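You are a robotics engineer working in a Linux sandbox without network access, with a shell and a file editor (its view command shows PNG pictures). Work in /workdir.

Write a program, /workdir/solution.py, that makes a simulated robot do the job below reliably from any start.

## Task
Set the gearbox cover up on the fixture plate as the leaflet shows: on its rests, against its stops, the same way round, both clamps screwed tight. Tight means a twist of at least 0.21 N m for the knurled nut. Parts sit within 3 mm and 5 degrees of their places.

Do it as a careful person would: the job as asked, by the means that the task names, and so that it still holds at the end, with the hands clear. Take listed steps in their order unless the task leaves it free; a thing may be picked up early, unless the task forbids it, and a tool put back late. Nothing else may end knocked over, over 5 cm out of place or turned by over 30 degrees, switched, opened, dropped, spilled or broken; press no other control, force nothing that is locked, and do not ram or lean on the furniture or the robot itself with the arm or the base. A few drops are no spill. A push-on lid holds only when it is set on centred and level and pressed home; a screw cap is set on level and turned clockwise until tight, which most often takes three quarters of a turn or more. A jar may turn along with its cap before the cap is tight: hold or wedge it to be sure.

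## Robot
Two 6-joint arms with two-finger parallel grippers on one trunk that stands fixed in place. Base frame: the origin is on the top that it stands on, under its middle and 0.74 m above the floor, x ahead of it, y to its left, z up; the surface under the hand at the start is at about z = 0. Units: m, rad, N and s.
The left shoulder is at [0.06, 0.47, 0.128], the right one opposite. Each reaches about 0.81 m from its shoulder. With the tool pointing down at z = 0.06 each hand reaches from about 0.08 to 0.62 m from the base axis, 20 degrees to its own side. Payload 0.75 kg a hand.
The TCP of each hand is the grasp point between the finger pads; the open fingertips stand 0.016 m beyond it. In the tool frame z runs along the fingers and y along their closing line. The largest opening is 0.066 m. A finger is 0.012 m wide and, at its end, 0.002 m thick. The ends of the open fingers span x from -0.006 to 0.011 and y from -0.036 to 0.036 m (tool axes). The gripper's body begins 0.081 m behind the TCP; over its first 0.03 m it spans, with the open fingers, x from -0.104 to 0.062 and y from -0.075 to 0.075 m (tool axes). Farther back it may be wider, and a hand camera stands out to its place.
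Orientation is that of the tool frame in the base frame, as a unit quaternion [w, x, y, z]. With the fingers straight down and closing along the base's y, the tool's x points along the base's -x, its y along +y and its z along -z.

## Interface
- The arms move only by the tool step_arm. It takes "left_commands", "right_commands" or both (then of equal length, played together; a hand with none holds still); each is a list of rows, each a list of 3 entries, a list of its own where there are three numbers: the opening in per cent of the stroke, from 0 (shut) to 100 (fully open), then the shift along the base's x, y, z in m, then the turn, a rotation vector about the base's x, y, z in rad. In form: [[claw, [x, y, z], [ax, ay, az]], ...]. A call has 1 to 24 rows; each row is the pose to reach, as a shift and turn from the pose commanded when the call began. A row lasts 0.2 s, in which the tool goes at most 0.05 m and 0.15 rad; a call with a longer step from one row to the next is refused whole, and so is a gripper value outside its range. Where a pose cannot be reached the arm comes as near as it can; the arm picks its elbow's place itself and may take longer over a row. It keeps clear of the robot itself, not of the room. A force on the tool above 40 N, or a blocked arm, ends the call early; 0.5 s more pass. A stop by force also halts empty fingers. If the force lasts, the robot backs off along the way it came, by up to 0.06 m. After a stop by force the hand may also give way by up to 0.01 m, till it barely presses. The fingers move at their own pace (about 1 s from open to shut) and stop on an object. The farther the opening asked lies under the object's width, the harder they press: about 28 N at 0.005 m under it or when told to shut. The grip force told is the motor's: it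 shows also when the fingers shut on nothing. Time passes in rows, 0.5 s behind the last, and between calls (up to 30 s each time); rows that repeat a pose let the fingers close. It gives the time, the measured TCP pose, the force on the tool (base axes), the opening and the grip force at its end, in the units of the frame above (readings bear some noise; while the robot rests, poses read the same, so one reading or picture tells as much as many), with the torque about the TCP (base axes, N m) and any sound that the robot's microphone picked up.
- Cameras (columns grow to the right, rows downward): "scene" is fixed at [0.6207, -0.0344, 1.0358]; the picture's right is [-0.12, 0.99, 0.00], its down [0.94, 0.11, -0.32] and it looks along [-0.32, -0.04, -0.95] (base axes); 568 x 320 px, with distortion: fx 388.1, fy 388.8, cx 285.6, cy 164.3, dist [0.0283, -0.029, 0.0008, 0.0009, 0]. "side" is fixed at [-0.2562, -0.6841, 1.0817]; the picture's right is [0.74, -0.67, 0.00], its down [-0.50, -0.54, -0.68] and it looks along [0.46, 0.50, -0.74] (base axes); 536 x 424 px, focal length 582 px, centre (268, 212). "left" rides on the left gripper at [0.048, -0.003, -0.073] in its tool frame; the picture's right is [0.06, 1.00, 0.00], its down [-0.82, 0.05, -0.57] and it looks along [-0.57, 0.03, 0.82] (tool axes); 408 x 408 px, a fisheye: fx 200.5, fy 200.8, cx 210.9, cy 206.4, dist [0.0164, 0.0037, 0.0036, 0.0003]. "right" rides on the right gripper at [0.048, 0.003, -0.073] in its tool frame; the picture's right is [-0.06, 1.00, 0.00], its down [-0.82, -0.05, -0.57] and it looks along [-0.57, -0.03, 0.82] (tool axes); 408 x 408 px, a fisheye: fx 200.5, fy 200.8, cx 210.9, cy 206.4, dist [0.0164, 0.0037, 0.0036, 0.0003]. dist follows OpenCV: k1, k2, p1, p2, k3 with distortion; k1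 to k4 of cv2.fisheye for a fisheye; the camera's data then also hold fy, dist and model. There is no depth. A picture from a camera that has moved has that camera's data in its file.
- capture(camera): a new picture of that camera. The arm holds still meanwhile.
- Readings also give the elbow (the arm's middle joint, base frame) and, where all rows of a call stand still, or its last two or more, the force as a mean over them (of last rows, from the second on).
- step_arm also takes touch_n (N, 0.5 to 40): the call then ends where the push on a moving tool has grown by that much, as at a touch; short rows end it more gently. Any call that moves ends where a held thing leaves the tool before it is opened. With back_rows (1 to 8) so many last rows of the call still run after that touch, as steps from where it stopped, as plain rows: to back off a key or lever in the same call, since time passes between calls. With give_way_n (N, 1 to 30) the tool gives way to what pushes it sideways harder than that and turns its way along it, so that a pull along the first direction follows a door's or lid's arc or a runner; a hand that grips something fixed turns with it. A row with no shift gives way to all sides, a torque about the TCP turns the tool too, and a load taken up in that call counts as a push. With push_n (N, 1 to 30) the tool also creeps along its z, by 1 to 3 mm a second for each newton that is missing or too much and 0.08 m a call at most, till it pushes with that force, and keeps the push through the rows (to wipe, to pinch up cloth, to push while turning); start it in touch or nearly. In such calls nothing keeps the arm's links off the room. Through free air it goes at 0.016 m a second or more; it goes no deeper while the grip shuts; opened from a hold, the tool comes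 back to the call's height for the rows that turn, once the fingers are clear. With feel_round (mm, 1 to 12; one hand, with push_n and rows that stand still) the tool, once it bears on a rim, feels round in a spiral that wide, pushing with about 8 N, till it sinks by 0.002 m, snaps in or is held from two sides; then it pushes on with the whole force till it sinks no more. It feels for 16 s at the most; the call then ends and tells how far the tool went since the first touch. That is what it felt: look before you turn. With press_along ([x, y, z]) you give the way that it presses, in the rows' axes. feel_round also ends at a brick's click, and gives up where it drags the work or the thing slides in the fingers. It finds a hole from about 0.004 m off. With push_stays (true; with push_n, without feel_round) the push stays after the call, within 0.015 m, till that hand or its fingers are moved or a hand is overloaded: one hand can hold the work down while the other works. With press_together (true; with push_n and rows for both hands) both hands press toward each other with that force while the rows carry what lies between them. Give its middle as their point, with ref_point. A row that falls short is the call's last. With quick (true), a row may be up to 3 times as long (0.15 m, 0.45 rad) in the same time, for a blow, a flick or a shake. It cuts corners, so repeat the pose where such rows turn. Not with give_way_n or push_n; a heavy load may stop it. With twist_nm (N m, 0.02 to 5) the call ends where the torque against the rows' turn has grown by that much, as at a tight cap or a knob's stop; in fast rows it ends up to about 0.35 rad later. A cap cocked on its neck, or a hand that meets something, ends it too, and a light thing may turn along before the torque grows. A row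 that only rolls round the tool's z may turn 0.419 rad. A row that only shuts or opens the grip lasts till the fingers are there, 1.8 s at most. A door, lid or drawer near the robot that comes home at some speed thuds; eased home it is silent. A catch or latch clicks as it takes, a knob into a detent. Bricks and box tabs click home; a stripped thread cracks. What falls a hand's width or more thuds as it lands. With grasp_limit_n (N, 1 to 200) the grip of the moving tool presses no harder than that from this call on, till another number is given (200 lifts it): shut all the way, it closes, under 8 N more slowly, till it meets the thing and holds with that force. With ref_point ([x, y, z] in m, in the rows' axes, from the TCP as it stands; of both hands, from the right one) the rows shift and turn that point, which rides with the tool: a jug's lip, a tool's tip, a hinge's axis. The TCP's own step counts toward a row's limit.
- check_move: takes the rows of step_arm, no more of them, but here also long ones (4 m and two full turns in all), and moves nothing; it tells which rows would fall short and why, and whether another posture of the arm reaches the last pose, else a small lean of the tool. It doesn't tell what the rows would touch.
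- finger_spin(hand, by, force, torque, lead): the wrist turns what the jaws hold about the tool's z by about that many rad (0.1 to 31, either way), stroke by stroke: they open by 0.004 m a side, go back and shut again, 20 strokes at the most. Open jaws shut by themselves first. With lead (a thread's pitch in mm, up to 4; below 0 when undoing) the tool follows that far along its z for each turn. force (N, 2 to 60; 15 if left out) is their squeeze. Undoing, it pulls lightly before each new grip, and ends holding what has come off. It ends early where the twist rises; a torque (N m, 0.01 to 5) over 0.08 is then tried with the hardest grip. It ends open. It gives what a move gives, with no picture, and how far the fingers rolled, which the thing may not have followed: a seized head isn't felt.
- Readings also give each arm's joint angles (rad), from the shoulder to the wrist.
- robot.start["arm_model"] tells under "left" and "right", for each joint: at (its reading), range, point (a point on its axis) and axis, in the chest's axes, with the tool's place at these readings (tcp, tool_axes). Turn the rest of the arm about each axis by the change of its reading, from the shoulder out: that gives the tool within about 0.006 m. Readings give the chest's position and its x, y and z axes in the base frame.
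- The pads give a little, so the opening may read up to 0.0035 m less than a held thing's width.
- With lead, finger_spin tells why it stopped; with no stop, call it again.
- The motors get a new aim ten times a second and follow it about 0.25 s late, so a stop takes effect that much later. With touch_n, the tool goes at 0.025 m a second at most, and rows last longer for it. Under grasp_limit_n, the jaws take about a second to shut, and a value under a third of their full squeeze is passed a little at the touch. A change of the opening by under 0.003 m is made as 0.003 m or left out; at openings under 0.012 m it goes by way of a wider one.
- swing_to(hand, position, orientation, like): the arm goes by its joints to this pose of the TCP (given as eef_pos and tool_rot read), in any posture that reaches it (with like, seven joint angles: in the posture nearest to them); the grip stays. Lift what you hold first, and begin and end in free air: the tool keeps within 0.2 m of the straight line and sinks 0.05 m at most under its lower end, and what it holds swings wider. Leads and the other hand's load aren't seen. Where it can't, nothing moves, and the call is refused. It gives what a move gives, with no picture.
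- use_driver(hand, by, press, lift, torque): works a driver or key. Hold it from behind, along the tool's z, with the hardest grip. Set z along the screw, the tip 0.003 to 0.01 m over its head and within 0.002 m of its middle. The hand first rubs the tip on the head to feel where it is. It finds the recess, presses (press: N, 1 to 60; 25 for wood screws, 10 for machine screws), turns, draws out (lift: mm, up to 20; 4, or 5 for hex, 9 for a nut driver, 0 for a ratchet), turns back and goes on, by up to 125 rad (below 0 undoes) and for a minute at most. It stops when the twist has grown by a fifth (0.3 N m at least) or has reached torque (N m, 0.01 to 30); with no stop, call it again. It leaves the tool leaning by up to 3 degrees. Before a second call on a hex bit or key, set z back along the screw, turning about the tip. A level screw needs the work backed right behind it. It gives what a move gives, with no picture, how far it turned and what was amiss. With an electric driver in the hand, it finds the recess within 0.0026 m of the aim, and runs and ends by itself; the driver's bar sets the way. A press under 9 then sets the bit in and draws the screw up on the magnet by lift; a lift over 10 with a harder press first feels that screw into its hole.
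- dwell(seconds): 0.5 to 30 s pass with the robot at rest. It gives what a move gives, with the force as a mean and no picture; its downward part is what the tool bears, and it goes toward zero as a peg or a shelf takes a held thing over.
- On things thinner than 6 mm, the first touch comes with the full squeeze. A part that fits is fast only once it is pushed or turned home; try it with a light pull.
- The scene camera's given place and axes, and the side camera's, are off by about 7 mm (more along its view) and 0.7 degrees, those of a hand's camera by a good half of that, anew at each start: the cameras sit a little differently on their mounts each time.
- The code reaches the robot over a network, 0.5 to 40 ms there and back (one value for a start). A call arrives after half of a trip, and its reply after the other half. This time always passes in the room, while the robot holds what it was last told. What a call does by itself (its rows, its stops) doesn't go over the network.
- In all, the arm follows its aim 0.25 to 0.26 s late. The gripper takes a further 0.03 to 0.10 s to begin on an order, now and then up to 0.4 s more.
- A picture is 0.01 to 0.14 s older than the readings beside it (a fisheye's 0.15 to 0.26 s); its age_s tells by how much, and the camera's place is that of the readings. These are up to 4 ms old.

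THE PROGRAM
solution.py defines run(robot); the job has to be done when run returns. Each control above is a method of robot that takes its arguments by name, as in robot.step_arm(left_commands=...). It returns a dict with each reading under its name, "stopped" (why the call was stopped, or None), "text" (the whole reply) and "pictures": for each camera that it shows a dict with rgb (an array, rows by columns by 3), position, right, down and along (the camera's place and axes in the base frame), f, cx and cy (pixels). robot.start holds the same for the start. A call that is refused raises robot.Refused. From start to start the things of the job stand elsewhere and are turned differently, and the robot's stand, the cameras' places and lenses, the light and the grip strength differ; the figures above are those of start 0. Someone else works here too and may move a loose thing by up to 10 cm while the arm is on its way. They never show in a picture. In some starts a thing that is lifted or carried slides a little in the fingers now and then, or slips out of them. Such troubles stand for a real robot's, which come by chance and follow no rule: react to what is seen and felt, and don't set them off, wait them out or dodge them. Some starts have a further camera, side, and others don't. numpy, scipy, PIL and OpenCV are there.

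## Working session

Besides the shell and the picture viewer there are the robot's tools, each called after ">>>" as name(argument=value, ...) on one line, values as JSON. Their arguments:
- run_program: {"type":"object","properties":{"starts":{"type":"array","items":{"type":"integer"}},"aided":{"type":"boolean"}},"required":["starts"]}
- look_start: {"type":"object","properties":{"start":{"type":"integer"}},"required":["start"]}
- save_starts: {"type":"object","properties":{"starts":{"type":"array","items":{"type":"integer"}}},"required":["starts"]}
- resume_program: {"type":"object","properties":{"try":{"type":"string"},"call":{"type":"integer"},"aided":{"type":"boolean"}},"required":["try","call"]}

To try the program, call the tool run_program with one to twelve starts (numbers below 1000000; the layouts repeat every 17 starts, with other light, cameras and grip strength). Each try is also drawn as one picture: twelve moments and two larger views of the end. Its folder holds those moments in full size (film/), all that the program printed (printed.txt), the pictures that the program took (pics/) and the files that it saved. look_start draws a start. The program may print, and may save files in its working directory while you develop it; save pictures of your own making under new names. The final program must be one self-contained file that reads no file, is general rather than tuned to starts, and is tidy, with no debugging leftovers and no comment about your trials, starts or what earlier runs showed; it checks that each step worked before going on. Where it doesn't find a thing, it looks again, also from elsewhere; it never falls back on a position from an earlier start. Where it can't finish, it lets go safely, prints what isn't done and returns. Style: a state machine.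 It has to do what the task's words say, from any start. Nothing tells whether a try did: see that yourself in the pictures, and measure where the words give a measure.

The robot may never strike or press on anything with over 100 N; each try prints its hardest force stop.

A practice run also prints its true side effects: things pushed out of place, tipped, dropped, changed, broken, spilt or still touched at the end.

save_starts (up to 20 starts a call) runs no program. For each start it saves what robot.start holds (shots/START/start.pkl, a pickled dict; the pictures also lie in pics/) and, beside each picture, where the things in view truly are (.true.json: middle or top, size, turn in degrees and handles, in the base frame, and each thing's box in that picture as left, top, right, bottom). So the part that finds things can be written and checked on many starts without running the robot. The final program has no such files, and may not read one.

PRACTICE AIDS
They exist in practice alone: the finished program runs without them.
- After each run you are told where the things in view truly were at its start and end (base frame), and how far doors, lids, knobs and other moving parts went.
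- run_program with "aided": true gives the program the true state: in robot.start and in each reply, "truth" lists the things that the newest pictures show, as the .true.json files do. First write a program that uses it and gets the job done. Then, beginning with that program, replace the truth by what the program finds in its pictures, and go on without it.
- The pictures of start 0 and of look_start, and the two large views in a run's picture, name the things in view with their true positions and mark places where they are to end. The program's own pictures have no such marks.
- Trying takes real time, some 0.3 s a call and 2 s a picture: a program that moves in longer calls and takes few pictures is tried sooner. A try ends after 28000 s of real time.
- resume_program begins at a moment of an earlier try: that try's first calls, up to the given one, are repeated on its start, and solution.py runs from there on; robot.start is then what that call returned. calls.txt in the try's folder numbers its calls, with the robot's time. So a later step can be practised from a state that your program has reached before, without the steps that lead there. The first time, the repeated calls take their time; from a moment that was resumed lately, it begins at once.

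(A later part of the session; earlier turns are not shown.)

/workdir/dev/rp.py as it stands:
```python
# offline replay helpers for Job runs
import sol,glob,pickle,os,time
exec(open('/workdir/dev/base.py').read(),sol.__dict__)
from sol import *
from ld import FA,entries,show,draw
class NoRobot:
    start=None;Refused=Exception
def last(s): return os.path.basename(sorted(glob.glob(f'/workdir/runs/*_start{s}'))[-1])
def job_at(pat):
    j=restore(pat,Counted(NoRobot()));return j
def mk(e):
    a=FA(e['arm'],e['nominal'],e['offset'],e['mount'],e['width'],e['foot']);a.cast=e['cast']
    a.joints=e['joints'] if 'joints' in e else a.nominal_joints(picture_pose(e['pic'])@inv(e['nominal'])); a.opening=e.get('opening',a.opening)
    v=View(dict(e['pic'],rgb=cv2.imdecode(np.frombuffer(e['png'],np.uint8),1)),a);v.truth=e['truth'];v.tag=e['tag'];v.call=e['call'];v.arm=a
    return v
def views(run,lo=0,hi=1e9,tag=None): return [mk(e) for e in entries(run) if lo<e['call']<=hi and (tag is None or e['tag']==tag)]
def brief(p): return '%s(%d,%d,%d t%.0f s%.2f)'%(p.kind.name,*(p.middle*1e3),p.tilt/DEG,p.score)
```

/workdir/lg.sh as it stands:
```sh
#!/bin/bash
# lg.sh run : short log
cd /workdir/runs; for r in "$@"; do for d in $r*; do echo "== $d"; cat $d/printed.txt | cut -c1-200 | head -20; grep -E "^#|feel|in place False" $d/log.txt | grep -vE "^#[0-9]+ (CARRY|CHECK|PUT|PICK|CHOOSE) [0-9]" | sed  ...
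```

```bash
cd /workdir && cat src/g_world.py
```

```text
# ----------------------------------------------------------------------------------------------
# What is known of the table, and ways round it
# ----------------------------------------------------------------------------------------------

TABLE = box((-1000, 2000), (-2000, 2000), (-100, 0))
STANDS = [cylinder(110, (0, 30)), cylinder(50, (0, 1100))] + [   # of the scene camera and of the arms
    cylinder(diameter, (0, height), (60, y)) for diameter, height in ((205, 25), (130, 190)) for y in (-470, 470)]
WORK_AREA = ((0.08, 0.72), (-0.6, 0.52), (0, 0.065))
WHOLE_TABLE = ((-0.08, 0.76), (-0.66, 0.66), (0, 0.11))
UNSURVEYED = [box((150, 700), (-520, 420), (0, 100)), box((500, 700), (-300, 230), (0, 280))]
HOLDER_PLACE, LEAFLET_PLACE = np.array([[60, -230, 12], [171, 25, 0]]) * MM   # roughly, from the board's middle
LEAFLET_STAND = box((0, 110), (-212, 212), (0, 294)).placed(LEAFLET_LEAN)
FINGER_ROOM = box((-25, 27), (-62, 62), (-81, 17))
CRUISE = 66 * MM   # fingers and load travel at least this high, above any loose part
# Scores of a match that is worth a close look, that is believed after one, and that needs none.
LEAST_SCORE, SURE_SCORE, GOOD_SCORE = 0.3, 0.43, 0.62
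DOWN = turn(EY * math.pi)


def lowered(yaw, pitch=0.0, roll=0.0):
    """The tool pointing down; with a positive pitch, the fingers swing away from the camera's side."""
    return turn(EZ * yaw) @ turn(-EY * pitch) @ turn(EX * roll) @ DOWN


def parking(arm):
    """Where a hand waits while the other one works."""
    return shift(0.24, arm.side * 0.36, 0.2) @ lowered(-arm.side * 0.5)


class World:
    """The plate, the furniture and the parts, as they were last seen."""

    def __init__(self, arms):
        self.arms = arms
        self.plate = None
        self.board = self.holder = None
        self.anchor = None   # where the plate was when the furniture was found
        self.furniture = list(UNSURVEYED)
        self.sites, self.loose = [], []
        self.doubts = {}   # about supposed parts that a close look or a grasp did not confirm

    @property
    def fitted(self):
        return [site.part for site in self.sites if site.part]

    @property
    def parts(self):
        return self.loose + self.fitted

    @property
    def fixed_solids(self):
        plate = [] if self.plate is None else [Thing(PLATE, self.plate)]
        return STANDS + self.furniture + [solid for thing in plate + self.fitted for solid in thing.solids]

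    @property
    def next_site(self):
        return next((site for site in self.sites if not site.done), None)

    @property
    def shoved(self):
        """Whether the plate has moved so far that the board may have gone along."""
        return norm(difference(self.anchor, self.plate) * [1, 1, 0, 0, 0, 0.2]) > 4 * MM

    def on_plate(self, thing):
        return bool((np.abs(carried(inv(self.plate), thing.middle)[:2]) < PLATE_HALF).all())

    def move_plate(self, pose):
        """Take a new pose of the plate; what is on it goes along."""
        pose = levelled(pose, PLATE_TOP)
        for thing in filter(self.on_plate, self.sites + self.parts):
            thing.pose = pose @ inv(self.plate) @ thing.pose
        self.plate = pose

    def track_plate(self, view):
        """Follow the plate, which stands loose, by the holes that a view shows."""
        for offset in sorted(grid((-8 * MM, 9 * MM), (-8 * MM, 9 * MM), 4 * MM).reshape(-1, 3), key=norm):
            seen = measure_plate(view, shift(offset) @ self.plate, CLOSELY, 6)
            if seen:
                self.move_plate(seen.pose)
                return

    def obstacles(self, arm=None, without=()):
        """Everything that an arm's hand must not meet."""
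        solids = [TABLE] + self.fixed_solids
        solids += [solid for part in self.loose if part not in without for solid in part.solids]
        for other in self.arms:
            if arm is not None and other is not arm:
                solids += [solid.placed(other.pose) for solid in HAND_BODY + [FINGER_ROOM]]
        return solids

    def floors(self, place):
        """The heights that a part near a place may rest on, from the top down."""
        heights = [PLATE_TOP + STUD_LENGTH - 7 * MM for stud in Thing(PLATE, self.plate).solids[1:]
                   if norm((stud.pose[:3, 3] - place)[:2]) < 12 * MM]
        flat = [part for part in self.parts if not part.kind.round and abs(part.pose[2, 2]) > 0.99]
        for slab in sorted(flat + [Thing(PLATE, self.plate), self.holder, self.board], key=lambda slab: -slab.middle[2]):
            body = slab.solids[0]
            off = (np.abs(carried(inv(body.pose), place)) - body.half)[:2].max()
            if off < 12 * MM:
                heights.append(body.pose[2, 3] + body.half[2])
            if off < -12 * MM and slab not in flat:
                return heights
        return heights + [0.0]

    def board_spots(self):
        """Spots on the board, short of its printed label and of the leaflet, where parts are hard to see."""
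        return carried(self.board.pose, grid((-0.14, 0.07), (-0.32, 0.33), 0.02, BOARD_TOP).reshape(-1, 3))

    def find_furniture(self, views):
        ground = grid((0.0, 0.8), (-0.65, 0.65), 4 * MM, BOARD_TOP)
        contrast = colour_map(views, "wood", ground) - colour_map(views, "blue", ground)
        cover = cv2.blur(contrast, tuple(np.round(BOARD.solids[0].half[:2] / (2 * MM)).astype(int).tolist()))
        guess = shift(ground.reshape(-1, 3)[cover.argmax()] * [1, 1, 0])

        def found(kind, poses, radius):
            fits = [thing for thing in matches(kind, poses, views, radius, 2 * MM, 2) if thing.score > 0.25]
            if not fits:
                raise Setback(f"the {kind.name} was not found")
            return Thing(kind, max(fits, key=lambda thing: thing.score).pose)

        board = found(BOARD, [guess @ turn(EZ * k * DEG) for k in range(-4, 5)], 16 * MM)
        board.pose = levelled(board.pose, 0)
        holder = found(HOLDER, [board.pose @ shift(HOLDER_PLACE)], 30 * MM)
        leaflet = found(LEAFLET, [board.pose @ shift(LEAFLET_PLACE)], 80 * MM)
        self.board, self.holder, self.anchor = board, holder, self.plate
        self.furniture = board.solids + holder.solids + [LEAFLET_STAND.placed(leaflet.pose)]

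    def best_views(self, views, place):
        """The nearest few views in which no hand, furniture or fitted part hides a place."""
        place = np.r_[place[:2], max(place[2], self.floors(place)[-1] + 8 * MM)]
        patch, solids = place + grid((-8 * MM, 9 * MM), (-8 * MM, 9 * MM), 8 * MM), self.fixed_solids
        distances = {view: norm(view.pose[:3, 3] - place) for view in views if view.shows(patch).mean() > 0.7
                     and gap(solids, np.linspace(place, view.pose[:3, 3], 60)[4:]) > -2 * MM}
        nearest = sorted(distances, key=distances.get)[:4]
        return [view for view in nearest if distances[view] < 1.8 * distances[nearest[0]]]

    def identify(self, kind, place, views):
        """The part of a kind that the views show near a place, if any."""
        views, (radius, step) = self.best_views(views, place), np.array((9, 1.3) if kind.round else (14, 1.75)) * MM
        fits = matches(kind, resting_poses(kind, place, self.floors(place)), views, radius, step, 9 if kind is REST else 5)
        seats = [Thing(kind, pose) for pose in self.seats(kind)]
        fits += [refined(seat, views, SETTLED) for seat in seats if norm((seat.middle - place)[:2]) < 2 * radius]
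        for part in fits:
            if kind in PINS:
                part.score += pin_bonus(part, views)
            if len(views) == 1:
                part.score *= 0.75   # a single view is easily matched by chance
        fits = [part for part in fits if part.score > LEAST_SCORE
                and gap(self.fixed_solids, part.solids[0].skin(6 * MM)) > -4 * MM]
        best = max(fits, key=lambda part: self.credit(part) + 0.08 * any(map(part.matches, seats)), default=None)
        return squared(best, views) if best and len(views) > 1 else best

    def seats(self, kind):
        """The free places of the fixture that take a kind of part."""
        poses = [site.pose for site in self.sites if site.kind is kind and not site.part]
        if kind in PINS:
            return [self.plate @ shift(hole(name)) for name in SPARE_HOLES] + poses
        return [shift(EZ * THREAD_LENGTH * k / 3) @ pose for pose in poses for k in range(4 if kind is NUT else 1)]

    def credit(self, part):
        """How much to believe in a part: less far from the board, and as one was sought in vain."""
        return (part.score - 1.2 * self.board.solids[0].distance(part.middle)
                - sum(doubt for other, doubt in self.doubts.items() if part.matches(other, 6 * MM, 25 * DEG)))

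    def find_parts(self, kind, views, known, region):
        """The parts of a kind that the views show in a region, besides the known parts."""
        found, tried, spots = [], 0, colour_spots(kind, views, region)
        likely = [self.next_site.middle] if self.next_site and self.next_site.kind is kind else []
        likely += list(carried(self.holder.pose, HELD_CLAMPS)) if kind is CLAMP else []
        spots = [(spot, 1.0) for spot in likely if inside(spot, region)] + spots
        for spot, clearness in spots:
            sure = sum(part.kind is kind and part.score > GOOD_SCORE for part in known + found)
            if tried > kind.count + 9 or (sure >= kind.count and clearness < 0.45):
                break
            taken = [solid for part in known + found for solid in part.solids] + self.furniture[-1:] + STANDS
            if gap(taken + (self.board.solids[1:] if kind is NUT else []), spot[None]) < 2 * MM:
                continue
            tried += 1
            part = self.identify(kind, spot, views)
            if part is not None and not any(part.overlaps(other) for other in known):
                rivals = [other for other in found if part.overlaps(other)]
                if all(part.score > other.score for other in rivals):
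                    found = [other for other in found if other not in rivals] + [part]
        return found

    def gone(self, part, views):
        """Whether views with a clear sight of a part's place show that it is no longer there."""
        others = [solid for other in self.parts if other is not part for solid in other.solids]
        clear = [view for view in self.best_views(views, part.middle)
                 if gap(others, np.linspace(part.middle, view.pose[:3, 3], 40)) > 4 * MM]
        return len(clear) > 0 and colour_share(part, clear) < 0.12

    def review(self, views):
        """Free the sites whose parts no longer show in place, as far as nothing rests on them yet."""
        last = self.fitted[-1].kind if self.fitted else None
        for site in self.sites:
            if site.part and site.kind is not NUT and (site.kind is last or last in PINS):
                part, site.part = site.part, None
                best = self.best_views(views, part.middle)
                if len(best) < 2 or site.filled(sought(part, best), best):
                    site.part = part
                else:
                    site.done = False
                    self.loose.append(part)

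    def update(self, views, region):
        """Bring the loose parts in a region (ranges of x, y and z) up to date with some views."""
        self.loose = [part for part in self.loose if not (inside(part.middle, region) and self.gone(part, views))]
        known = self.fitted + [part for part in self.loose if not inside(part.middle, region)]
        for part in [part for part in self.loose if part not in known]:
            best = self.best_views(views, part.middle)
            seen = refined(part, best, STANDING if part.tilt < 2 * DEG else LYING)
            if seen.score > GOOD_SCORE and len(best) > 1:
                part.pose, part.score = seen.pose, seen.score
                known.append(part)
            elif len(best) > 1:
                part.score = (part.score + seen.score) / 2
        for kind in PART_KINDS:
            wanted = kind.count - sum(part.kind is kind for part in self.fitted)
            found = self.find_parts(kind, views, known, region) if wanted else []
            old = [part for part in self.loose if part.kind is kind and not any(map(part.overlaps, found))]
            best = sorted(found + old, key=self.credit, reverse=True)[:wanted]
            self.loose = [part for part in self.loose if part.kind is not kind] + best
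            known += [part for part in best if part.score > SURE_SCORE and part not in known]


def inside(point, region):
    return all(low < value < high for value, (low, high) in zip(point, region))


def gap(solids, points, limit=0.05):
    """The least distance between points and solids, as far as it is under a limit."""
    middle = points.mean(0)
    radius = norm(points - middle, axis=1).max()
    near = [solid for solid in solids if solid.distance(middle) < radius + limit]
    return min([limit] + [solid.distance(points).min() for solid in near])


def hand_gap(solids, pose, tips):
    """The room around a hand; tips are the points of its fingers and of what they hold."""
    return min(gap(solids, carried(pose, tips)), gap(solids, carried(pose, BODY_POINTS)) - 5 * MM)


def raised(arm, pose, height):
    """A pose lifted to a height, and drawn toward the shoulder if that would stretch the arm."""
    rise = max(0.0, height - pose[2, 3])
    wrist = pose[:3, 3] - pose[:3, 2] * HAND_LENGTH - arm.shoulder
    reach = math.sqrt(max(max(norm(wrist), 0.55) ** 2 - (wrist[2] + rise) ** 2, 0.01))
    pull = min(1.0, reach / norm(wrist[:2])) - 1
    return shift(wrist[0] * pull, wrist[1] * pull, rise) @ pose


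def route(arm, goal, solids, tips, margin):
    """The lowest way from where the arm is to a pose that keeps a margin, else the roomiest, as joint values."""
    start = arm.pose
    ends = [(pose, hand_gap(solids, pose, tips) - MM) for pose in (start, goal)]
    least = min(4 * MM, *(room - MM for _, room in ends))
    if ends[1][1] < -MM:
        return None

    def wanted(pose):
        """Right over its ends, a way has to do with the room that there is."""
        return min(margin, *(room + 0.4 * norm(difference(end, pose) * [1, 1, 0, 0.05, 0.05, 0.05]) for end, room in ends))

    best, most = None, -math.inf
    floors = [CRUISE - (tips @ pose[2, :3]).min() for pose in (start, goal)]
    for height in np.r_[0, max(start[2, 3], goal[2, 3], *floors) + np.array([0, 15, 30, 50, 80, 120, 170]) * MM]:
        first, second = raised(arm, start, max(height, floors[0])), raised(arm, goal, max(height, floors[1]))
        up, down = arm.line(start, first), arm.line(second, goal)
        if up is None or down is None:
            continue
        begin, end = arm.inverse(first), arm.inverse(second)
        count = math.ceil(max(np.abs(end - begin) / [0.05, 0.05, 0.07, 0.1, 0.1, 0.12]) + 1e-6)
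        path = up + list(np.linspace(begin, end, count + 1)[1:]) + down
        rooms, wishes = np.array([(hand_gap(solids, pose, tips), wanted(pose)) for pose in map(arm.forward, path)]).T
        spare = (rooms - wishes).min()
        if spare >= 0:
            return path
        if rooms.min() > least and spare > most + 0.5 * MM:
            best, most = path, spare
    return best


def vantage(arm, orientation, point, distance, above=10 * DEG):
    """The tool pose from which the camera sees a point a little off its axis, clear of the fingers."""
    sight = carried(arm.mount, np.array([0, -math.sin(above), math.cos(above)]) * distance)
    return shift(point) @ orientation @ shift(-sight)


def spread(entries, distance, count):
    """Choose entries that lie far apart, beginning with the first."""
    chosen = entries[:1]
    while len(chosen) < min(count, len(entries)):
        chosen.append(max(entries, key=lambda entry: min(distance(entry, other) for other in chosen)))
    return chosen


def survey_poses(world, widely, seed):
    """For each arm, poses from which the cameras together see the board and its surroundings best."""
    cells = grid(*WHOLE_TABLE[:2], 25 * MM, BOARD_TOP).reshape(-1, 3)
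    cells = cells[np.min([norm(cells - arm.shoulder, axis=1) for arm in world.arms], axis=0) < 0.68]
    board = world.board or Thing(BOARD, shift(world.plate[:3, 3] * [1, 1, 0] + 20 * MM * EX))
    need = np.exp(-board.solids[0].distance(cells) / (0.3 if widely else 0.07))
    chance, solids, options = np.random.default_rng(seed), world.obstacles(), []
    for arm in world.arms:
        view = arm.look()
        for point in chance.choice(cells[cells[:, 1] * arm.side > -0.12], 1500):
            yaw, pitch, distance = chance.uniform([-math.pi, -15 * DEG, 0.19], [math.pi, 15 * DEG, 0.27])
            pose = vantage(arm, lowered(yaw, pitch), point, distance)
            if arm.strain(pose) < 0.8 and hand_gap(solids, pose, finger_points(STROKE)) > 20 * MM:
                there = carried(view.tool @ inv(pose), cells)
                nearness = np.clip((0.34 - norm(there - view.pose[:3, 3], axis=1)) / 0.12, 0, 1)
                options.append((arm, pose, nearness * view.shows(there)))
    poses = {arm: [] for arm in world.arms}
    for _ in range(26 if widely else 16):
        arm, pose, seen = options.pop(np.argmax([seen @ need for _, _, seen in options]))
        poses[arm].append(pose)
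        need *= 1 - 0.55 * seen
    return poses


SIGHTING_SCATTER = np.array([0.35 * MM] * 3 + [0.12 * DEG] * 3)


def calibration_poses(arm, world, count=10):
    """Views of the plate that together tell the most about an arm that is not yet calibrated."""
    solids, tips, size = world.obstacles(arm), finger_points(STROKE), len(BUILD_ERRORS)
    poses = [vantage(arm, lowered(yaw * DEG, pitch * DEG, roll * DEG), world.plate[:3, 3], distance)
             for yaw, pitch, roll, distance
             in itertools.product(range(0, 360, 30), (-45, -15, 15), (-30, 0, 30), (0.18, 0.3))]
    postures = [arm.inverse(pose) for pose in poses if arm.strain(pose) < 0.7 and hand_gap(solids, pose, tips) > 0.025]
    local = [inv(arm.forward(joints) @ arm.mount) @ world.plate for joints in postures]
    slopes = np.zeros((len(postures), 6, size))
    for k, step in enumerate(0.05 * np.eye(size)):
        arm.adjust(step)
        slopes[..., k] = [difference(world.plate, arm.forward(joints) @ arm.mount @ seen) / SIGHTING_SCATTER / 0.05
                          for joints, seen in zip(postures, local)]
    arm.adjust(np.zeros(size))
    gains, known, chosen = slopes.transpose(0, 2, 1) @ slopes, np.eye(size), []
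    for _ in range(count):
        best = np.argmax(np.linalg.slogdet(known + gains)[1])
        known, gains[best] = known + gains[best], 0
        chosen.append(postures[best])
    return [arm.forward(joints) for joints in sorted(chosen, key=lambda joints: joints[5])]


def calibrate(arms, sightings, plate):
    """Fit the arms' calibrations to sightings (arm, view, plate's pose) of the plate.

    Returns the plate's pose and the misfit of each sighting in standard deviations.
    """
    seen = [(arm, view.joints, inv(view.pose) @ pose) for arm, view, pose in sightings]

    def misfits(vector):
        for arm, calibration in zip(arms, vector[3:].reshape(len(arms), -1)):
            arm.adjust(calibration)
        pose = plate @ shift(*vector[:2] * MM, 0) @ turn(EZ * vector[2] * DEG)
        return pose, np.array([difference(pose, arm.forward(joints) @ arm.mount @ local) / SIGHTING_SCATTER
                               for arm, joints, local in seen])

    fit = least_squares(lambda vector: np.r_[misfits(vector)[1].ravel(), vector[3:]],
                        np.zeros(3 + len(BUILD_ERRORS) * len(arms)), loss="soft_l1", f_scale=2.0, max_nfev=40)
    pose, errors = misfits(fit.x)
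    return pose, np.sqrt((errors ** 2).mean(1))
```

```bash
cd /workdir && cat src/i_job.py | head -420
```

```text
# ----------------------------------------------------------------------------------------------
# The job
# ----------------------------------------------------------------------------------------------

REST_HEIGHT, CLAMP_HEIGHT = 16 * MM, 42 * MM
COVER_SEAT = np.array([-2.0, 1.6]) * MM     # the cover's middle on the plate when it touches the stops
COVER_CLEARANCE = np.array([3.5, -3.5]) * MM   # from there to where it is let down
BEARING_TORQUE = 0.14   # tells that a nut has met its clamp
LEAST_TORQUE = 0.27     # the 0.21 N m asked for and the wrist's own friction
TIGHT_TORQUE = 0.33     # the same with a margin, which is given up bit by bit where the fingers slide first
ROLL = 2.7              # the last joint's swing to either side in a stroke
NUT_OPENING = 39 * MM
# How far a load may be from where it is supposed, along and about: the pads, their closing line, the vertical.
JUST_TAKEN = np.r_[1.5 * MM, 1.5 * MM, 0.05 * MM, 0.02 * DEG, 0.3 * DEG, 0.3 * DEG]
CARRIED = np.r_[0.25 * MM, 0.25 * MM, 0.6 * MM, 0.02 * DEG, 0.5 * DEG, 0.1 * DEG]
SWUNG = np.r_[0.25 * MM, 0.25 * MM, 1.5 * MM, 0.02 * DEG, 5 * DEG, 0.1 * DEG]
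MOST_FAILURES = 5   # to put one load somewhere
MOST_STROKES = 20
MOST_SETBACKS = 30


class State(Enum):
    CALIBRATE = auto()
    SURVEY = auto()
    CHOOSE = auto()
    INSPECT = auto()
    PICK = auto()
    CARRY = auto()
    HAND_OVER = auto()
    PUT = auto()
    LAY_DOWN = auto()
    TIGHTEN = auto()
    STRAIGHTEN = auto()
    CHECK = auto()
    RECOVER = auto()
    FINISH = auto()
    DONE = auto()


@dataclass(eq=False)
class Site(Thing):
    """A place of the leaflet, and the part that is fitted there."""
    name: str = ""
    part: Thing = None
    done: bool = False
    tries: int = 0

    def holds(self, part):
        """Whether a part is here. A nut may still be anywhere on the thread, and a cover that does not
        lie flush with its stops is worth some more tries."""
        if self.kind is COVER and self.tries < 3:
            return self.matches(part, 1.8 * MM, 1.6 * DEG)
        height = np.clip(part.pose[2, 3] - self.pose[2, 3], 0, THREAD_LENGTH * (self.kind is NUT))
        return self.matches(Thing(part.kind, shift(-EZ * height) @ part.pose))

    def filled(self, seen, views):
        """Whether a fit to some views shows the part here, and the right way up."""
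        return seen.score > LEAST_SCORE and self.holds(seen) and (self.kind not in PINS or flip_score(seen, views) < 0.4)


@dataclass
class Load:
    """A part in a hand."""
    arm: Arm
    kind: Kind
    grasp: Grasp
    width: float = 0.0   # of the fingers when its place in them was last measured
    failures: int = 0

    @property
    def held(self):
        return abs(self.arm.width - self.grasp.width + 1.5 * MM) < 3.5 * MM

    @property
    def part(self):
        return Thing(self.kind, self.arm.pose @ inv(self.grasp.pose))


def leaflet_sites(plate):
    """The sites in the order in which the leaflet fills them."""
    def at_holes(kind, names, height=0.0):
        return [Site(kind, plate @ shift(hole(name) + height * EZ), name=f"{kind.name} at {name}") for name in names]

    return (at_holes(REST, REST_HOLES) + at_holes(STOP, STOP_HOLES)
            + [Site(COVER, plate @ shift(*COVER_SEAT, REST_HEIGHT), name="cover")]
            + at_holes(CLAMP, STUD_HOLES) + at_holes(NUT, STUD_HOLES, CLAMP_HEIGHT))


def centred(part, tool):
    """A part as shutting fingers leave it: midway between them and square to them."""
    local = inv(tool) @ part.pose @ shift(part.kind.middle)
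    if part.kind.round:
        swing = np.cross(local[:3, 2], unit(local[:3, 2] * [1, 0, 1]))
    else:
        across = local[:3, np.argmax(np.abs(local[1, :3]))]
        swing = np.cross(across * np.sign(across[1]), EY)
    return tool @ displaced(local, np.r_[0, -local[1, 3] * (abs(local[1, 3]) < 6 * MM), 0, swing]) @ shift(-part.kind.middle)


class Job:
    """The state machine. Each state is the method of that name, which returns the next state."""

    def __init__(self, robot):
        self.link = Link(robot)
        self.arms = [Arm(self.link, "left"), Arm(self.link, "right")]
        self.world = World(self.arms)
        self.site = self.part = self.way = self.load = None
        self.surveys = self.misses = self.setbacks = 0
        self.lost = False      # whether the part that is needed has been sought in vain
        self.baffled = False   # whether a part would not go where it should, so that all is to be looked at again
        self.state = State.CALIBRATE

    def run(self):
        while self.state is not State.DONE:
            self.step()

    def step(self):
        try:
            self.state = getattr(self, self.state.name.lower())()
        except Setback as setback:
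            print(f"{self.state.name}: {setback}")
            self.setbacks += 1
            self.state = State.DONE if self.state is State.FINISH else State.RECOVER
        if self.setbacks >= MOST_SETBACKS and self.state is not State.DONE:
            self.state = State.FINISH

    # Moving and looking

    def loaded(self, arm):
        return self.load is not None and self.load.arm is arm

    def obstacles(self, arm):
        """All that an arm must keep clear of, the other one's load included."""
        return self.world.obstacles(arm) + (self.load.part.solids if self.load and not self.loaded(arm) else [])

    def tips(self, arm):
        """The points of an arm's fingers and of its load, in the tool frame."""
        if not self.loaded(arm):
            return finger_points(arm.opening)
        load = self.load
        return np.vstack([finger_points(load.grasp.width), carried(inv(load.grasp.pose), load.kind.skin)])

    def path_to(self, arm, goal):
        sag = self.load.kind.sag if self.loaded(arm) else 0.0
        return route(arm, goal, self.obstacles(arm), self.tips(arm), 15 * MM + sag)

    def travel(self, arm, goal):
        arm.go(self.path_to(arm, goal))

    def look_from(self, arm, poses):
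        """A list with the view from the first of some poses that the arm gets to, if there is one."""
        for path in filter(None, (self.path_to(arm, pose) for pose in poses)):
            arm.go(path)
            return [arm.look()]
        return []

    def park(self, arm):
        if norm(difference(arm.pose, parking(arm))[:3]) > 0.03:
            self.travel(arm, parking(arm))

    def take_turn(self, arm):
        """Get the other arm out of this one's way."""
        self.park(self.arms[self.arms[0] is arm])

    def vantages(self, arm, point, distance):
        """Tool poses for a look at a point, with the cost of each."""
        solids, found = self.world.obstacles(arm), []
        for yaw, pitch in itertools.product(np.arange(-180, 180, 20) * DEG, (0, -15 * DEG, 15 * DEG)):
            pose = vantage(arm, lowered(yaw, pitch), point, distance)
            if arm.strain(pose) < 1.2 and hand_gap(solids, pose, finger_points(STROKE)) > 12 * MM:
                found.append((arm.strain(pose) + abs(pitch), pose))
        return found

    def look_round(self, arm, point, count):
        """Close views of a point from several sides."""
        arm.opening = STROKE
        for distance in (0.14, 0.17, 0.21, 0.26):
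            found = self.vantages(arm, point, distance)
            if len(found) >= 4:
                break
        found.sort(key=lambda entry: entry[0] + 0.3 * norm(difference(arm.pose, entry[1])[3:]))
        chosen = spread(found, lambda one, other: min(1.4, norm(one[1][:3, 0] - other[1][:3, 0])) - one[0], count)
        return [view for _, pose in chosen for view in self.look_from(arm, [pose])] or [arm.look()]

    def measure_load(self):
        """Check that the load is still held, and find how it sits in the fingers. Returns the view.

        One view hardly tells a shift along the pads from a slide downward. Fingers that have shut
        farther since the last look speak for the first, all else for the second.
        """
        load = self.load
        if not load.held:
            raise Setback(f"the {load.kind.name} is no longer in the fingers")
        view, part = load.arm.look(), load.part
        across = unit(view.tool[:3, 1] * [1, 1, 0])
        axes = np.column_stack([np.cross(across, EZ), across, EZ])
        pinch = carried(view.tool, PINCH)
        if abs(load.arm.width - load.width) > 0.5 * MM:
            guesses = [(shift(axes[:, 0] * slide * MM), JUST_TAKEN) for slide in (0, 2.5, -2.5, 5, -5)]
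        else:
            guesses = [(shift(-EZ * slide * MM), CARRIED) for slide in (0, 3, 6, 9)]
        if load.width and load.kind not in PINS:
            guesses += [(shift(pinch) @ turn(across * swing * DEG) @ shift(-pinch), SWUNG)
                        for swing in sorted(range(-80, 81, 10), key=abs)]
        seen, load.width = None, load.arm.width
        for change, freedom in guesses:
            fit = refined(Thing(load.kind, change @ part.pose), [view], freedom, axes)
            seen = fit if seen is None or fit.score > seen.score + 0.12 else seen
        seen = squared(seen, [view])
        if seen.score > LEAST_SCORE:
            load.grasp = Grasp(inv(seen.pose) @ view.tool, load.grasp.width)
        elif not load.kind.round:   # the small round parts may be hidden by the fingers
            raise Setback(f"the {load.kind.name} does not show in the fingers")
        return view

    def lift(self, arm, height):
        arm.move(shift(EZ * height) @ arm.pose, 6 * MM)

    def shut_on(self, arm, part, grasp, tool):
        """Bring open fingers round a part and shut them. Returns the load."""
        arm.settle(tool, 0.8 * MM, 6 * MM)
        arm.grip(0.0)
        load = Load(arm, part.kind, Grasp(inv(centred(part, arm.pose)) @ arm.pose, grasp.width))
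        if not load.held:
            arm.grip(min(STROKE, max(arm.width, grasp.width) + 10 * MM))
            raise Setback(f"the fingers missed the {part.kind.name}")
        return load

    # States

    def calibrate(self):
        world, sightings = self.world, []
        for arm in self.arms:
            arm.relax()
            arm.adjust(np.zeros(len(BUILD_ERRORS)))
        world.plate = self.first_sight()
        for arm in self.arms[::-1]:
            self.take_turn(arm)
            tints = []
            for pose in calibration_poses(arm, world):
                self.travel(arm, pose)
                view = arm.look()
                seen = find_plate(view, world.plate)
                if seen:
                    sightings.append((arm, view, seen.pose))
                    tints.append(sample(view.tint, view.project(carried(seen.pose, seen.holes + 9 * MM * EX))))
            if len(tints) < 6:
                raise Setback(f"the {arm.name} camera saw the plate too seldom")
            arm.cast += np.median(np.vstack(tints), axis=0)
        world.plate, misfits = calibrate(self.arms, sightings, world.plate)
        if np.median(misfits) > 3:
            raise Setback("the views of the plate do not agree")
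        world.sites = leaflet_sites(world.plate)
        return State.SURVEY

    def first_sight(self):
        """The plate's rough pose, from the first view that shows it."""
        arm = self.arms[1]
        for point in (None, (0.33, -0.07), (0.3, -0.2), (0.4, -0.1), (0.28, 0.05)):
            found = self.vantages(arm, np.array([*point, PLATE_TOP]), 0.3) if point else []
            if found:
                self.take_turn(arm)
                self.travel(arm, min(found, key=lambda entry: entry[0] + abs(arm.inverse(entry[1])[5]))[1])
            seen = find_plate(arm.look())
            if seen:
                return levelled(seen.pose, PLATE_TOP)
        raise Setback("the plate was not found")

    def survey(self):
        for arm in self.arms:
            self.park(arm)
            arm.grip(STROKE)
        poses, views = survey_poses(self.world, self.lost, self.surveys), []
        for arm in self.arms:
            self.take_turn(arm)
            while poses[arm]:
                poses[arm].sort(key=lambda pose: -norm((arm.inverse(pose) - arm.joints) * LEVER ** 0.5))
                views += self.look_from(arm, [poses[arm].pop()])
        self.surveys += 1
        if self.world.board is None or self.world.shoved:
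            self.world.find_furniture(views)
        self.world.review(views)
        self.world.update(views, WHOLE_TABLE if self.lost else WORK_AREA)
        for part in self.world.loose:
            part.confirmed = False
        self.baffled = False
        return State.CHOOSE

    def choose(self):
        """Choose the next site of the leaflet, and the part that gets there most easily."""
        self.site = self.world.next_site
        if self.baffled:
            return State.SURVEY
        if self.site is None:
            return State.FINISH
        if self.site.part:
            return State.TIGHTEN
        options = []
        for part in self.world.loose:
            if part.kind is self.site.kind:
                planner = Planner(self.world, part)
                way = planner.plan(planner.stances(part), self.site)
                merit = 6 * self.world.credit(part) + 5 * part.confirmed + 8 * self.world.on_plate(part)
                options.append(((way.cost if way else 50) - merit, part, way))
        if not options:
            self.lost = True
            raise Setback(f"no {self.site.kind.name} is in sight")
        _, self.part, self.way = min(options, key=lambda option: option[0])
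        return State.PICK if self.part.confirmed and self.way else State.INSPECT

    def inspect(self):
        """Look at the chosen part and at its neighbours from close by."""
        world, part = self.world, self.part
        nearest = min(self.arms, key=lambda arm: norm(arm.shoulder - part.middle))
        arm = self.way.take.arm if self.way else nearest
        self.take_turn(arm)
        views = self.look_round(arm, part.middle, 3)
        world.loose.remove(part)
        seen = world.identify(part.kind, part.middle, views)
        if seen and seen.score > SURE_SCORE:
            world.loose.append(seen)
        else:
            world.doubts[part] = 0.12
        x, y, z = part.middle
        world.update(views, ((x - 0.12, x + 0.12), (y - 0.12, y + 0.12), (0, max(WORK_AREA[2][1], z + 0.01))))
        near = [other for other in world.loose if other.kind is part.kind and other.overlaps(part)]
        if not near or near[0].score < SURE_SCORE:
            world.loose = [other for other in world.loose if other not in near]
            self.misses, self.lost = self.misses + 1, True
            if self.misses % 3 == 0:
                raise Setback(f"the {part.kind.name} is not where it seemed to be")
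            return State.CHOOSE
        self.misses, self.lost = 0, False
        self.part, planner = near[0], Planner(world, near[0])
        self.part.confirmed = True
        for site in world.sites:
            if not site.part and site.holds(self.part):
                return self.accept(self.part, site)
        self.way = planner.plan(planner.stances(self.part), self.site)
        if self.way is None:
            raise Setback(f"no hand can take the {part.kind.name} as it lies")
        return State.PICK

    def pick(self):
        part, take = self.part, self.way.take
        arm, solids = take.arm, self.world.obstacles()
        self.take_turn(arm)
        hovers = [shift(EZ * height * MM) @ take.tool for height in (30, 40, 50, 65, 80)]
        arm.opening = STROKE
        self.travel(arm, next((pose for pose in hovers if hand_gap(solids, pose, finger_points(STROKE)) > 8 * MM),
                              hovers[-1]))
        part.confirmed = False
        seen = refined(part, [arm.look()], NEARBY)
        if seen.score < 0.6 * SURE_SCORE or norm(seen.middle - part.middle) > 3 * MM:
            return State.INSPECT
        arm.opening = take.opening
        tool = shift(seen.middle - part.middle) @ take.tool if part.kind.round else seen.pose @ take.grasp.pose
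        arm.grip(take.opening)
        arm.settle(shift(EZ * 22 * MM) @ tool, 1.2 * MM)
        self.world.doubts[seen] = 0.06
        self.load = self.shut_on(arm, seen, take.grasp, tool)
        del self.world.doubts[seen]
        self.world.loose.remove(part)
        self.measure_load()
        self.lift(arm, 26 * MM + part.kind.sag)
        return State.CARRY

    def carry(self):
        """With a part in the hand: plan the rest of its way."""
        load = self.load
        take = Stance(load.arm, load.grasp, load.arm.pose, 0.0, 0.0)
        self.baffled = load.failures >= 2
        self.way = Planner(self.world, load.part).plan([take], self.site, direct=not self.baffled)
        if self.way.target is None or load.failures >= MOST_FAILURES:
            return State.LAY_DOWN
        return State.PUT if self.way.put.arm is load.arm else State.HAND_OVER

    def hand_over(self):
        load, giver, taker, grasp = self.load, self.load.arm, self.way.put.arm, self.way.put.grasp
        here, there = Planner(self.world, load.part).meeting(giver, load.grasp, taker, grasp)
        self.take_turn(giver)
        self.travel(giver, here)
        taker.opening = STROKE
        self.travel(taker, there @ BACK_OFF)
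        self.measure_load()
        relative = min((spin @ grasp.pose for spin in spins(load.kind, 1)),
                       key=lambda pose: norm(difference(load.part.pose @ pose, there)[3:]))
        taker.settle(load.part.pose @ relative @ shift(0, 0, -28 * MM), 1.2 * MM)
        seen = refined(load.part, [taker.look(), giver.look()], NEARBY)
        if not load.held:
            raise Setback(f"the {load.kind.name} is no longer in the fingers")
        taker.grip(grasp.width + 12 * MM)
        self.load = self.shut_on(taker, seen, grasp, seen.pose @ relative)
        giver.grip(load.grasp.width + 10 * MM)
        self.measure_load()
        giver.move(giver.pose @ BACK_OFF, 8 * MM)
        self.park(giver)
        return State.CARRY

    def put(self):
        world, load, target = self.world, self.load, self.way.target
        arm, kind, fitting = load.arm, load.kind, target is self.site
        entry = kind.entry if world.on_plate(target) else 0.0
        place = self.way.put.tool @ inv(self.way.put.grasp.pose)
        if fitting and kind is COVER:
            place = place @ shift(*COVER_CLEARANCE, 0)
        self.take_turn(arm)
        hover = shift(EZ * (entry + 18 * MM)) @ place @ load.grasp.pose
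        self.travel(arm, hover)
        arm.settle(hover, 2.5 * MM)
        view, plate = self.measure_load(), world.plate
        if entry:
            world.track_plate(view)
            place = world.plate @ inv(plate) @ place
        seat = place @ load.grasp.pose
        arm.settle(shift(EZ * (entry + 5 * MM)) @ seat)
        if entry:
            seat = self.thread_in(arm, seat, entry)
        height = THREAD_LENGTH if fitting and kind is NUT else 0.0
        if self.lower(arm, seat, height - 5 * MM) > height + 5 * MM:
```

```bash
cd /workdir && cat src/i_job.py | tail -n +421
```

```text
            raise Setback(f"the {kind.name} does not go down to its seat")
        if fitting and kind is COVER:
            self.push_home(arm, target.pose @ load.grasp.pose)
        elif fitting and kind not in PINS:
            self.measure_load()
            if load.part.tilt > 12 * DEG:
                raise Setback(f"the {kind.name} has tipped over on the stud")
        self.part = Thing(kind, shift(EZ * height) @ target.pose if fitting else place)
        world.loose.append(self.part)
        self.site.tries += fitting
        self.let_go(self.way.put.opening)
        return State.CHECK

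    def thread_in(self, arm, seat, entry):
        """Lower the load past its entry, feeling round if it bears on the rim. Returns the seat as found."""
        kind = self.load.kind
        if self.lower(arm, seat, entry - 13 * MM) > entry - 5 * MM and kind is not COVER:
            arm.feel_round()
        offset = difference(seat, arm.pose)[:3]
        if offset[2] > entry - 4 * MM:
            raise Setback(f"the {kind.name} does not find its way in")
        return shift(offset * [1, 1, 0] * (kind is not COVER)) @ seat

    def lower(self, arm, seat, height):
        """Aim at a height over a seat; returns the height that the hand gets to."""
        stopped = arm.follow(arm.line(arm.pose, shift(EZ * height) @ seat, 2 * MM) or [], learn=False)
        if stopped or not self.load.held:
            raise Setback(f"putting the {self.load.kind.name} down was cut short: {stopped or 'it slipped'}")
        return arm.pose[2, 3] - seat[2, 3]

    def push_home(self, arm, seat):
        """Slide the cover against the two long-side stops, then against the end stop, then press it to all three."""
        beyond = -3 * MM * np.sign(COVER_CLEARANCE)
        for offset in ((COVER_CLEARANCE[0], beyond[1]), beyond, 2 * beyond):
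            self.lower(arm, shift(self.world.plate[:3, :2] @ offset) @ seat, -1 * MM)

    def let_go(self, opening):
        arm = self.load.arm
        arm.relax()
        arm.grip(opening)
        self.load = None
        self.lift(arm, 30 * MM)

    def lay_down(self):
        """Lay the load on the board, from where it can be taken anew."""
        load, arm = self.load, self.load.arm
        self.setbacks += 1
        self.take_turn(arm)
        pose = Planner(self.world, load.part).roomy_spot(arm, load.grasp, self.tips(arm), self.site)
        self.travel(arm, shift(EZ * 20 * MM) @ pose)
        self.lower(arm, pose, -2 * MM)
        self.world.loose.append(Thing(load.kind, load.part.pose, SURE_SCORE))
        self.let_go(min(STROKE, load.grasp.width + 12 * MM))
        return State.CHOOSE

    def check(self):
        """See whether the part stands where it belongs: at a glance, or else from two more sides."""
        world, arm, part = self.world, self.way.put.arm, self.part
        fitting = self.way.target is self.site
        if hand_gap(world.obstacles(), arm.pose, finger_points(STROKE)) > 4 * MM:
            arm.grip(STROKE)
        for closely in (False, True):
            views = self.look_round(arm, part.middle, 2) if closely else [arm.look()]
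            world.track_plate(views[-1])
            seen = sought(part, views)
            if self.site.filled(seen, views) if fitting else seen.score > SURE_SCORE:
                part.pose, part.score, part.confirmed = seen.pose, seen.score, fitting or seen.score > GOOD_SCORE
                return self.accept(part, self.site) if fitting else State.CHOOSE
        raise Setback(f"the {part.kind.name} is not where it belongs")

    def accept(self, part, site):
        self.world.loose.remove(part)
        site.part, site.done = part, part.kind is not NUT
        return State.CHOOSE

    @staticmethod
    def in_place(seen, target):
        return seen.score > LEAST_SCORE and seen.matches(target)

    def nut_stance(self, arm, roll, height):
        """A hand's pose over the chosen stud, with its last joint at an angle and its tips over the clamp."""
        joints = arm.inverse(shift(carried(self.site.pose, EZ * (FINGER[0, 0] + height))) @ DOWN)
        return arm.forward(np.r_[joints[:5], roll])

    def reach_nut(self, roll):
        """Bring the nearer hand over the chosen stud. Returns the arm."""
        arm = min(self.arms, key=lambda arm: norm(arm.shoulder - self.site.middle))
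        self.take_turn(arm)
        arm.opening = NUT_OPENING
        self.travel(arm, self.nut_stance(arm, roll, 32 * MM))
        self.world.track_plate(arm.look())
        arm.settle(self.nut_stance(arm, roll, 29 * MM), 1.5 * MM)
        return arm

    def shut_on_nut(self, arm, roll, height):
        arm.settle(self.nut_stance(arm, roll, height), 0.7 * MM)
        arm.grip(0.0)
        if not Load(arm, NUT, GRASPS[NUT][0]).held:
            raise Setback("the fingers missed the nut on the stud")

    def tighten(self):
        """Run a nut down in long strokes. Once it bears, draw it up till the wrist feels enough twist."""
        world, site = self.world, self.site
        arm, nut, torque, enough = self.reach_nut(-ROLL), site.part, 0.0, TIGHT_TORQUE
        world.loose.append(nut)
        site.part = None
        for _ in range(MOST_STROKES):
            bearing = torque >= BEARING_TORQUE
            self.shut_on_nut(arm, -ROLL, (7 if bearing else 8.5) * MM)
            torque = self.draw_up(arm) if bearing else self.run_down(arm)
            arm.grip(NUT_OPENING)
            if torque >= enough:
                break
            enough = max(LEAST_TORQUE, enough - 0.015 * bearing)
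            self.lift(arm, 7 * MM)
            arm.roll(-ROLL, 0.4)
        else:
            raise Setback("the nut does not get tight")
        self.lift(arm, 35 * MM)
        views = self.look_round(arm, site.middle, 2)
        world.track_plate(views[-1])
        seen = refined(Thing(NUT, site.pose), views, SETTLED * 3)
        if not self.in_place(seen, site):
            raise Setback("the nut has not run down onto its clamp")
        nut.pose = seen.pose
        self.accept(nut, site)
        seat = self.clamp_site
        turned = [Thing(CLAMP, seat.pose @ turn(EZ * angle * DEG)) for angle in range(-40, 41, 5)]
        clamp = max((refined(guess, views, SETTLED) for guess in turned), key=lambda fit: fit.score)
        site.done = self.in_place(clamp, seat)
        return State.CHOOSE if site.done else State.STRAIGHTEN

    @property
    def clamp_site(self):
        """The site of the clamp under the chosen nut."""
        return min((site for site in self.world.sites if site.kind is CLAMP),
                   key=lambda site: norm(site.middle - self.site.middle))

    def straighten(self):
        """Slacken the nut of a clamp that has turned, and square the clamp by shutting the fingers on its heel."""
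        self.setbacks += 4
        arm = self.reach_nut(ROLL)
        self.shut_on_nut(arm, ROLL, 7 * MM)
        arm.roll(0.0, 0.1)
        arm.grip(NUT_OPENING)
        self.lift(arm, 35 * MM)
        tool = min((self.clamp_site.pose @ grasp.pose for grasp in HEEL_GRASPS), key=arm.strain)
        arm.opening = 50 * MM
        self.travel(arm, shift(EZ * 40 * MM) @ tool)
        arm.settle(shift(EZ * 25 * MM) @ tool, 1.2 * MM)
        arm.settle(tool, 0.7 * MM)
        for opening in (0.0, 32 * MM):
            arm.grip(opening)
        self.lift(arm, 35 * MM)
        return State.TIGHTEN

    @staticmethod
    def run_down(arm):
        """A long stroke on a nut, which ends where the nut begins to bear. Returns the twist met."""
        if arm.roll(ROLL, 0.23, twist_nm=BEARING_TORQUE):
            arm.relax()
            return BEARING_TORQUE
        return 0.0

    @staticmethod
    def draw_up(arm):
        """Turn a nut on in small steps, till it is tight or the fingers slide. Returns the twist reached.

        This does without a stop on torque, after which the wrist would swing back and undo the nut.
        Fingers that have shut on the nut's corners first slide onto its flats, where they hold best.
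        """
        readings, torque = [0.0], 0.0
        for angle in np.arange(0.08 - ROLL, 2 - ROLL, 0.08):
            arm.roll(angle, 0.04)
            readings.append(arm.reading("moment")[2])
            torque = max(torque, np.mean(readings[-2:]))
            sliding = angle + ROLL > 0.9 and readings[-1] < torque - 0.15
            if torque >= TIGHT_TORQUE or sliding or arm.width < 23.5 * MM:
                break
        return torque

    def recover(self):
        """Get the hands clear. Go on with a part that is still held; else look at everything again."""
        self.clear_hands()
        if not self.world.sites:
            return State.CALIBRATE
        if self.load:
            self.load.failures += 1
            self.sight_plate(self.load.arm.look())
            return State.CARRY
        arm = min(self.arms, key=lambda arm: norm(arm.shoulder - self.world.plate[:3, 3]))
        self.take_turn(arm)
        arm.opening = STROKE
        for _, pose in sorted(self.vantages(arm, self.world.plate[:3, 3], 0.22), key=lambda entry: entry[0])[:9:3]:
            if any(map(self.sight_plate, self.look_from(arm, [pose]))):
                break
        return State.SURVEY

    def sight_plate(self, view):
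        """Find the plate in a view, even if it was shoved. Tells whether it was seen."""
        seen = find_plate(view, self.world.plate)
        if seen:
            self.world.move_plate(seen.pose)
        return seen is not None

    def clear_hands(self):
        if self.load and not self.load.held:
            self.load = None
        for arm in sorted(self.arms, key=self.loaded):
            self.withdraw(arm)

    def withdraw(self, arm):
        """Open a hand that has no load and back it off the other one; raise a hand that is near the table,
        and move one that is boxed in to where it has more room."""
        if not self.loaded(arm):
            if arm.opening == 0:
                arm.relax()
                arm.grip(min(STROKE, max(arm.width, 20 * MM) + 12 * MM))
            if norm(self.arms[0].pose[:3, 3] - self.arms[1].pose[:3, 3]) < 0.08:
                arm.move(arm.pose @ BACK_OFF, 8 * MM)
        if hand_gap(self.world.obstacles(), arm.pose, self.tips(arm)) < 15 * MM:
            arm.relax()
            arm.go(arm.line(arm.pose, raised(arm, arm.pose, arm.pose[2, 3] + 30 * MM), 6 * MM) or [])
        if self.path_to(arm, parking(arm)) is None:
            steps = [shift(40 * MM * unit(np.array(way))) @ arm.pose for way in itertools.product((-1, 0, 1), repeat=3)]
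            arm.move(max((pose for pose in steps if arm.line(arm.pose, pose)), default=arm.pose,
                         key=lambda pose: hand_gap(self.obstacles(arm), pose, self.tips(arm)) - 0.005 * arm.strain(pose)))

    def finish(self):
        for name in [site.name for site in self.world.sites if not site.done] if self.world.sites else ["anything"]:
            print(f"Not done: {name}")
        self.clear_hands()
        if self.load:
            self.lay_down()
        for arm in self.arms:
            self.park(arm)
        return State.DONE


def run(robot):
    Job(robot).run()
```

```bash
cd /workdir && cat dev/t73.py; cat dev/ds.py | head -70; W=170 ./lg.sh 028_start29 | tail -40
```

```text
from ds import *
import sys
for run in sys.argv[1:]:
    for c,j,es,truth in episodes(run,'SURVEY'):
        w=j.world
        if not w.fitted: continue
        for s in w.sites: s.tries=getattr(s,'tries',3)
        V=[mk(e) for e in es]; before={s.name for s in w.sites if s.part}
        info=[]
        _s=sol.sought
        def spy(p,b): r=_s(p,b); info.append('%d:%.2f/%.1f'%(len(b),r.score,1e3*norm(r.middle-p.middle))); return r
        sol.sought=spy; w.review(V); sol.sought=_s
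        print(run[2:],c,len(before),'freed',before-{s.name for s in w.sites if s.part},*info)
j=job_at('028_start29/cp_0864_SURVEY.pkl'); V=views('028_start29',864,910); w=j.world; s=w.next_site
print([brief(p) for p in w.loose],w.doubts.values(),s.name,len(w.best_views(V,s.middle)))
b=w.best_views(V,s.middle); print([mm(v.pose[:3,3]-s.middle) for v in b]); print([brief(refined(Thing(NUT,p),b,SETTLED)) for p in w.seats(NUT)]); print(w.identify(NUT,s.middle,V))
# dataset of surveys / inspections
from rp import *
def cps(run): return sorted((int(os.path.basename(f).split('_')[1]),os.path.basename(f)[8:-4],f.split('runs/')[1]) for f in sorted(glob.glob(f'/workdir/runs/{run}/cp_*.pkl'),key=os.path.getmtime))
def episodes(run,state,most=99):
    C=[(int(os.path.basename(f).split('_')[1]),os.path.basename(f)[8:-4],f.split('runs/')[1]) for f in sorted(glob.glob(f'/workdir/runs/{run}/cp_*.pkl'))]
    E=entries(run); n=0
    for k,(c,name,f) in enumerate(C):
        if name!=state: continue
        later=[x for x in C if x[0]>c]
        if not later: continue
        es=[e for e in E if c<e['call']<=later[0][0] and e['tag']==state]
        if not es: continue
        j=job_at(f); a=job_at(later[0][2]); w=j.world
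        if not hasattr(w,'anchor'): w.anchor=w.plate
        if not hasattr(j,'lost'): j.lost=False
        if w.board is None: w.board,w.holder,w.furniture,w.anchor=a.world.board,a.world.holder,a.world.furniture,w.plate
        if w.board is None or not hasattr(j,'frame'): continue
        T={}
        for e in es:
            for t in e['truth']:
                if t['name'] in NAMES: T[(t['name'],)+tuple(np.round(np.array(t['centre'])/.006))]=t
        truth=[]
        for t in T.values():
            p=carried(j.frame,t['centre'])
            if not any(k_ is NAMES[t['name']] and norm(p-q)<.006 for k_,q,_ in truth): truth.append((NAMES[t['name']],p,t['tilt']))
        yield c,j,es,truth
        n+=1
        if n>=most: return
def allruns(*pats): return [os.path.basename(r) for p in pats for r in sorted(glob.glob(f'/workdir/runs/{p}_start*'),key=lambda r:int(r.split('start')[1]))]
== 028_start29
TIGHTEN: the nut does not get tight
PICK: the right arm was stopped: stopped in row 4 (right hand): the held thing left the tool; the commanded pose is now the measured one
CHOOSE: no nut is in sight
#0 CALIBRATE t=102 [-2.6, -1.0, 0.0, 0.0, 0.0, -0.6]
#48 SURVEY t=202 cover(469,134,20 t0 s0.71) clamp(424,-365,57 t0 s0.87) clamp(424,-285,57 t0 s0.74) stop(333,236,38 t0 s0.90) stop(388,210,37 t0 s0.78) stop(346,127,21 t9
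#93 INSPECT t=255 rest at C3 <- rest(437,267,17 t0 s0.87) L0>L0 stage[277.0, 6.2, 42.0] 2.1 err[-2.0, 0.6, -0.9] t0/0
#152 INSPECT t=385 rest at C7 <- rest(371,249,29 t0 s0.82) L0>L0 stage[276.7, 5.8, 42.0] 2.1 err[-1.2, 0.6, -0.1] t0/0
#213 INSPECT t=505 rest at D5 <- rest(590,197,7 t177 s0.73) L160>R0 site 2.7 err[-1.8, 1.3, -0.5] t177/180
#233 HAND_OVER t=574 
#263 INSPECT t=618 stop at D2 <- stop(333,237,37 t0 s0.94) L8>L8 site 0.6 err[-1.5, 0.5, -0.1] t0/0
#297 INSPECT t=683 stop at E3 <- stop(388,210,37 t0 s0.92) L16>L16 site 1.6 err[-1.4, 0.7, -0.4] t0/0
#334 INSPECT t=746 stop at E7 <- stop(347,127,21 t90 s0.74) L105>R0 site 8.0 err[-0.9, 0.2, -0.5] t90/90
#351 HAND_OVER t=807 
#386 INSPECT t=874 cover <- cover(469,135,20 t0 s0.77) L0>L0 stage[229.4, 107.0, 21.0] 3.5 err[-1.1, 1.0, -0.6] t0/0
#442 INSPECT t=999 clamp at B3 <- clamp(423,-365,57 t0 s0.83) R0>R0 site 0.3 err[-0.6, 0.2, -0.7] t0/0
#469 INSPECT t=1057 clamp at B7 <- clamp(424,-285,58 t0 s0.82) R0>R0 site 0.3 err[-0.6, 0.0, 0.1] t0/0
#500 INSPECT t=1113 nut at B3 <- nut(496,-408,21 t0 s0.75) R0>R0 site 0.0 err[-0.8, 0.3, -1.1] t0/0
#533 TIGHTEN t=1281 
#610 INSPECT t=1295 nut at B7 <- nut(314,-310,21 t0 s0.76) R0>R0 site 0.0 err[-0.7, 0.1, -1.2] t0/0
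#641 TIGHTEN SETBACK t=1550 
#803 RECOVER t=1556 
#807 SURVEY t=1634 nut(301,-144,93 t0 s0.80)
#849 PICK SETBACK t=1652 
#858 RECOVER t=1663 
#864 SURVEY t=1763 
#910 CHOOSE SETBACK t=1763 nut at B7 <- nut(301,-144,93 t0 s0.80) R0>R0 site 0.0
#910 RECOVER t=1785 
#915 SURVEY t=1937 nut(300,-144,86 t0 s0.55)
#983 INSPECT t=1977 nut at B7 <- nut(300,-144,86 t0 s0.70) R0>R0 site 0.0 err[0.2, -0.0, 0.7] t0/0
#993 TIGHTEN t=2025 
#1023 FINISH t=2031 
```

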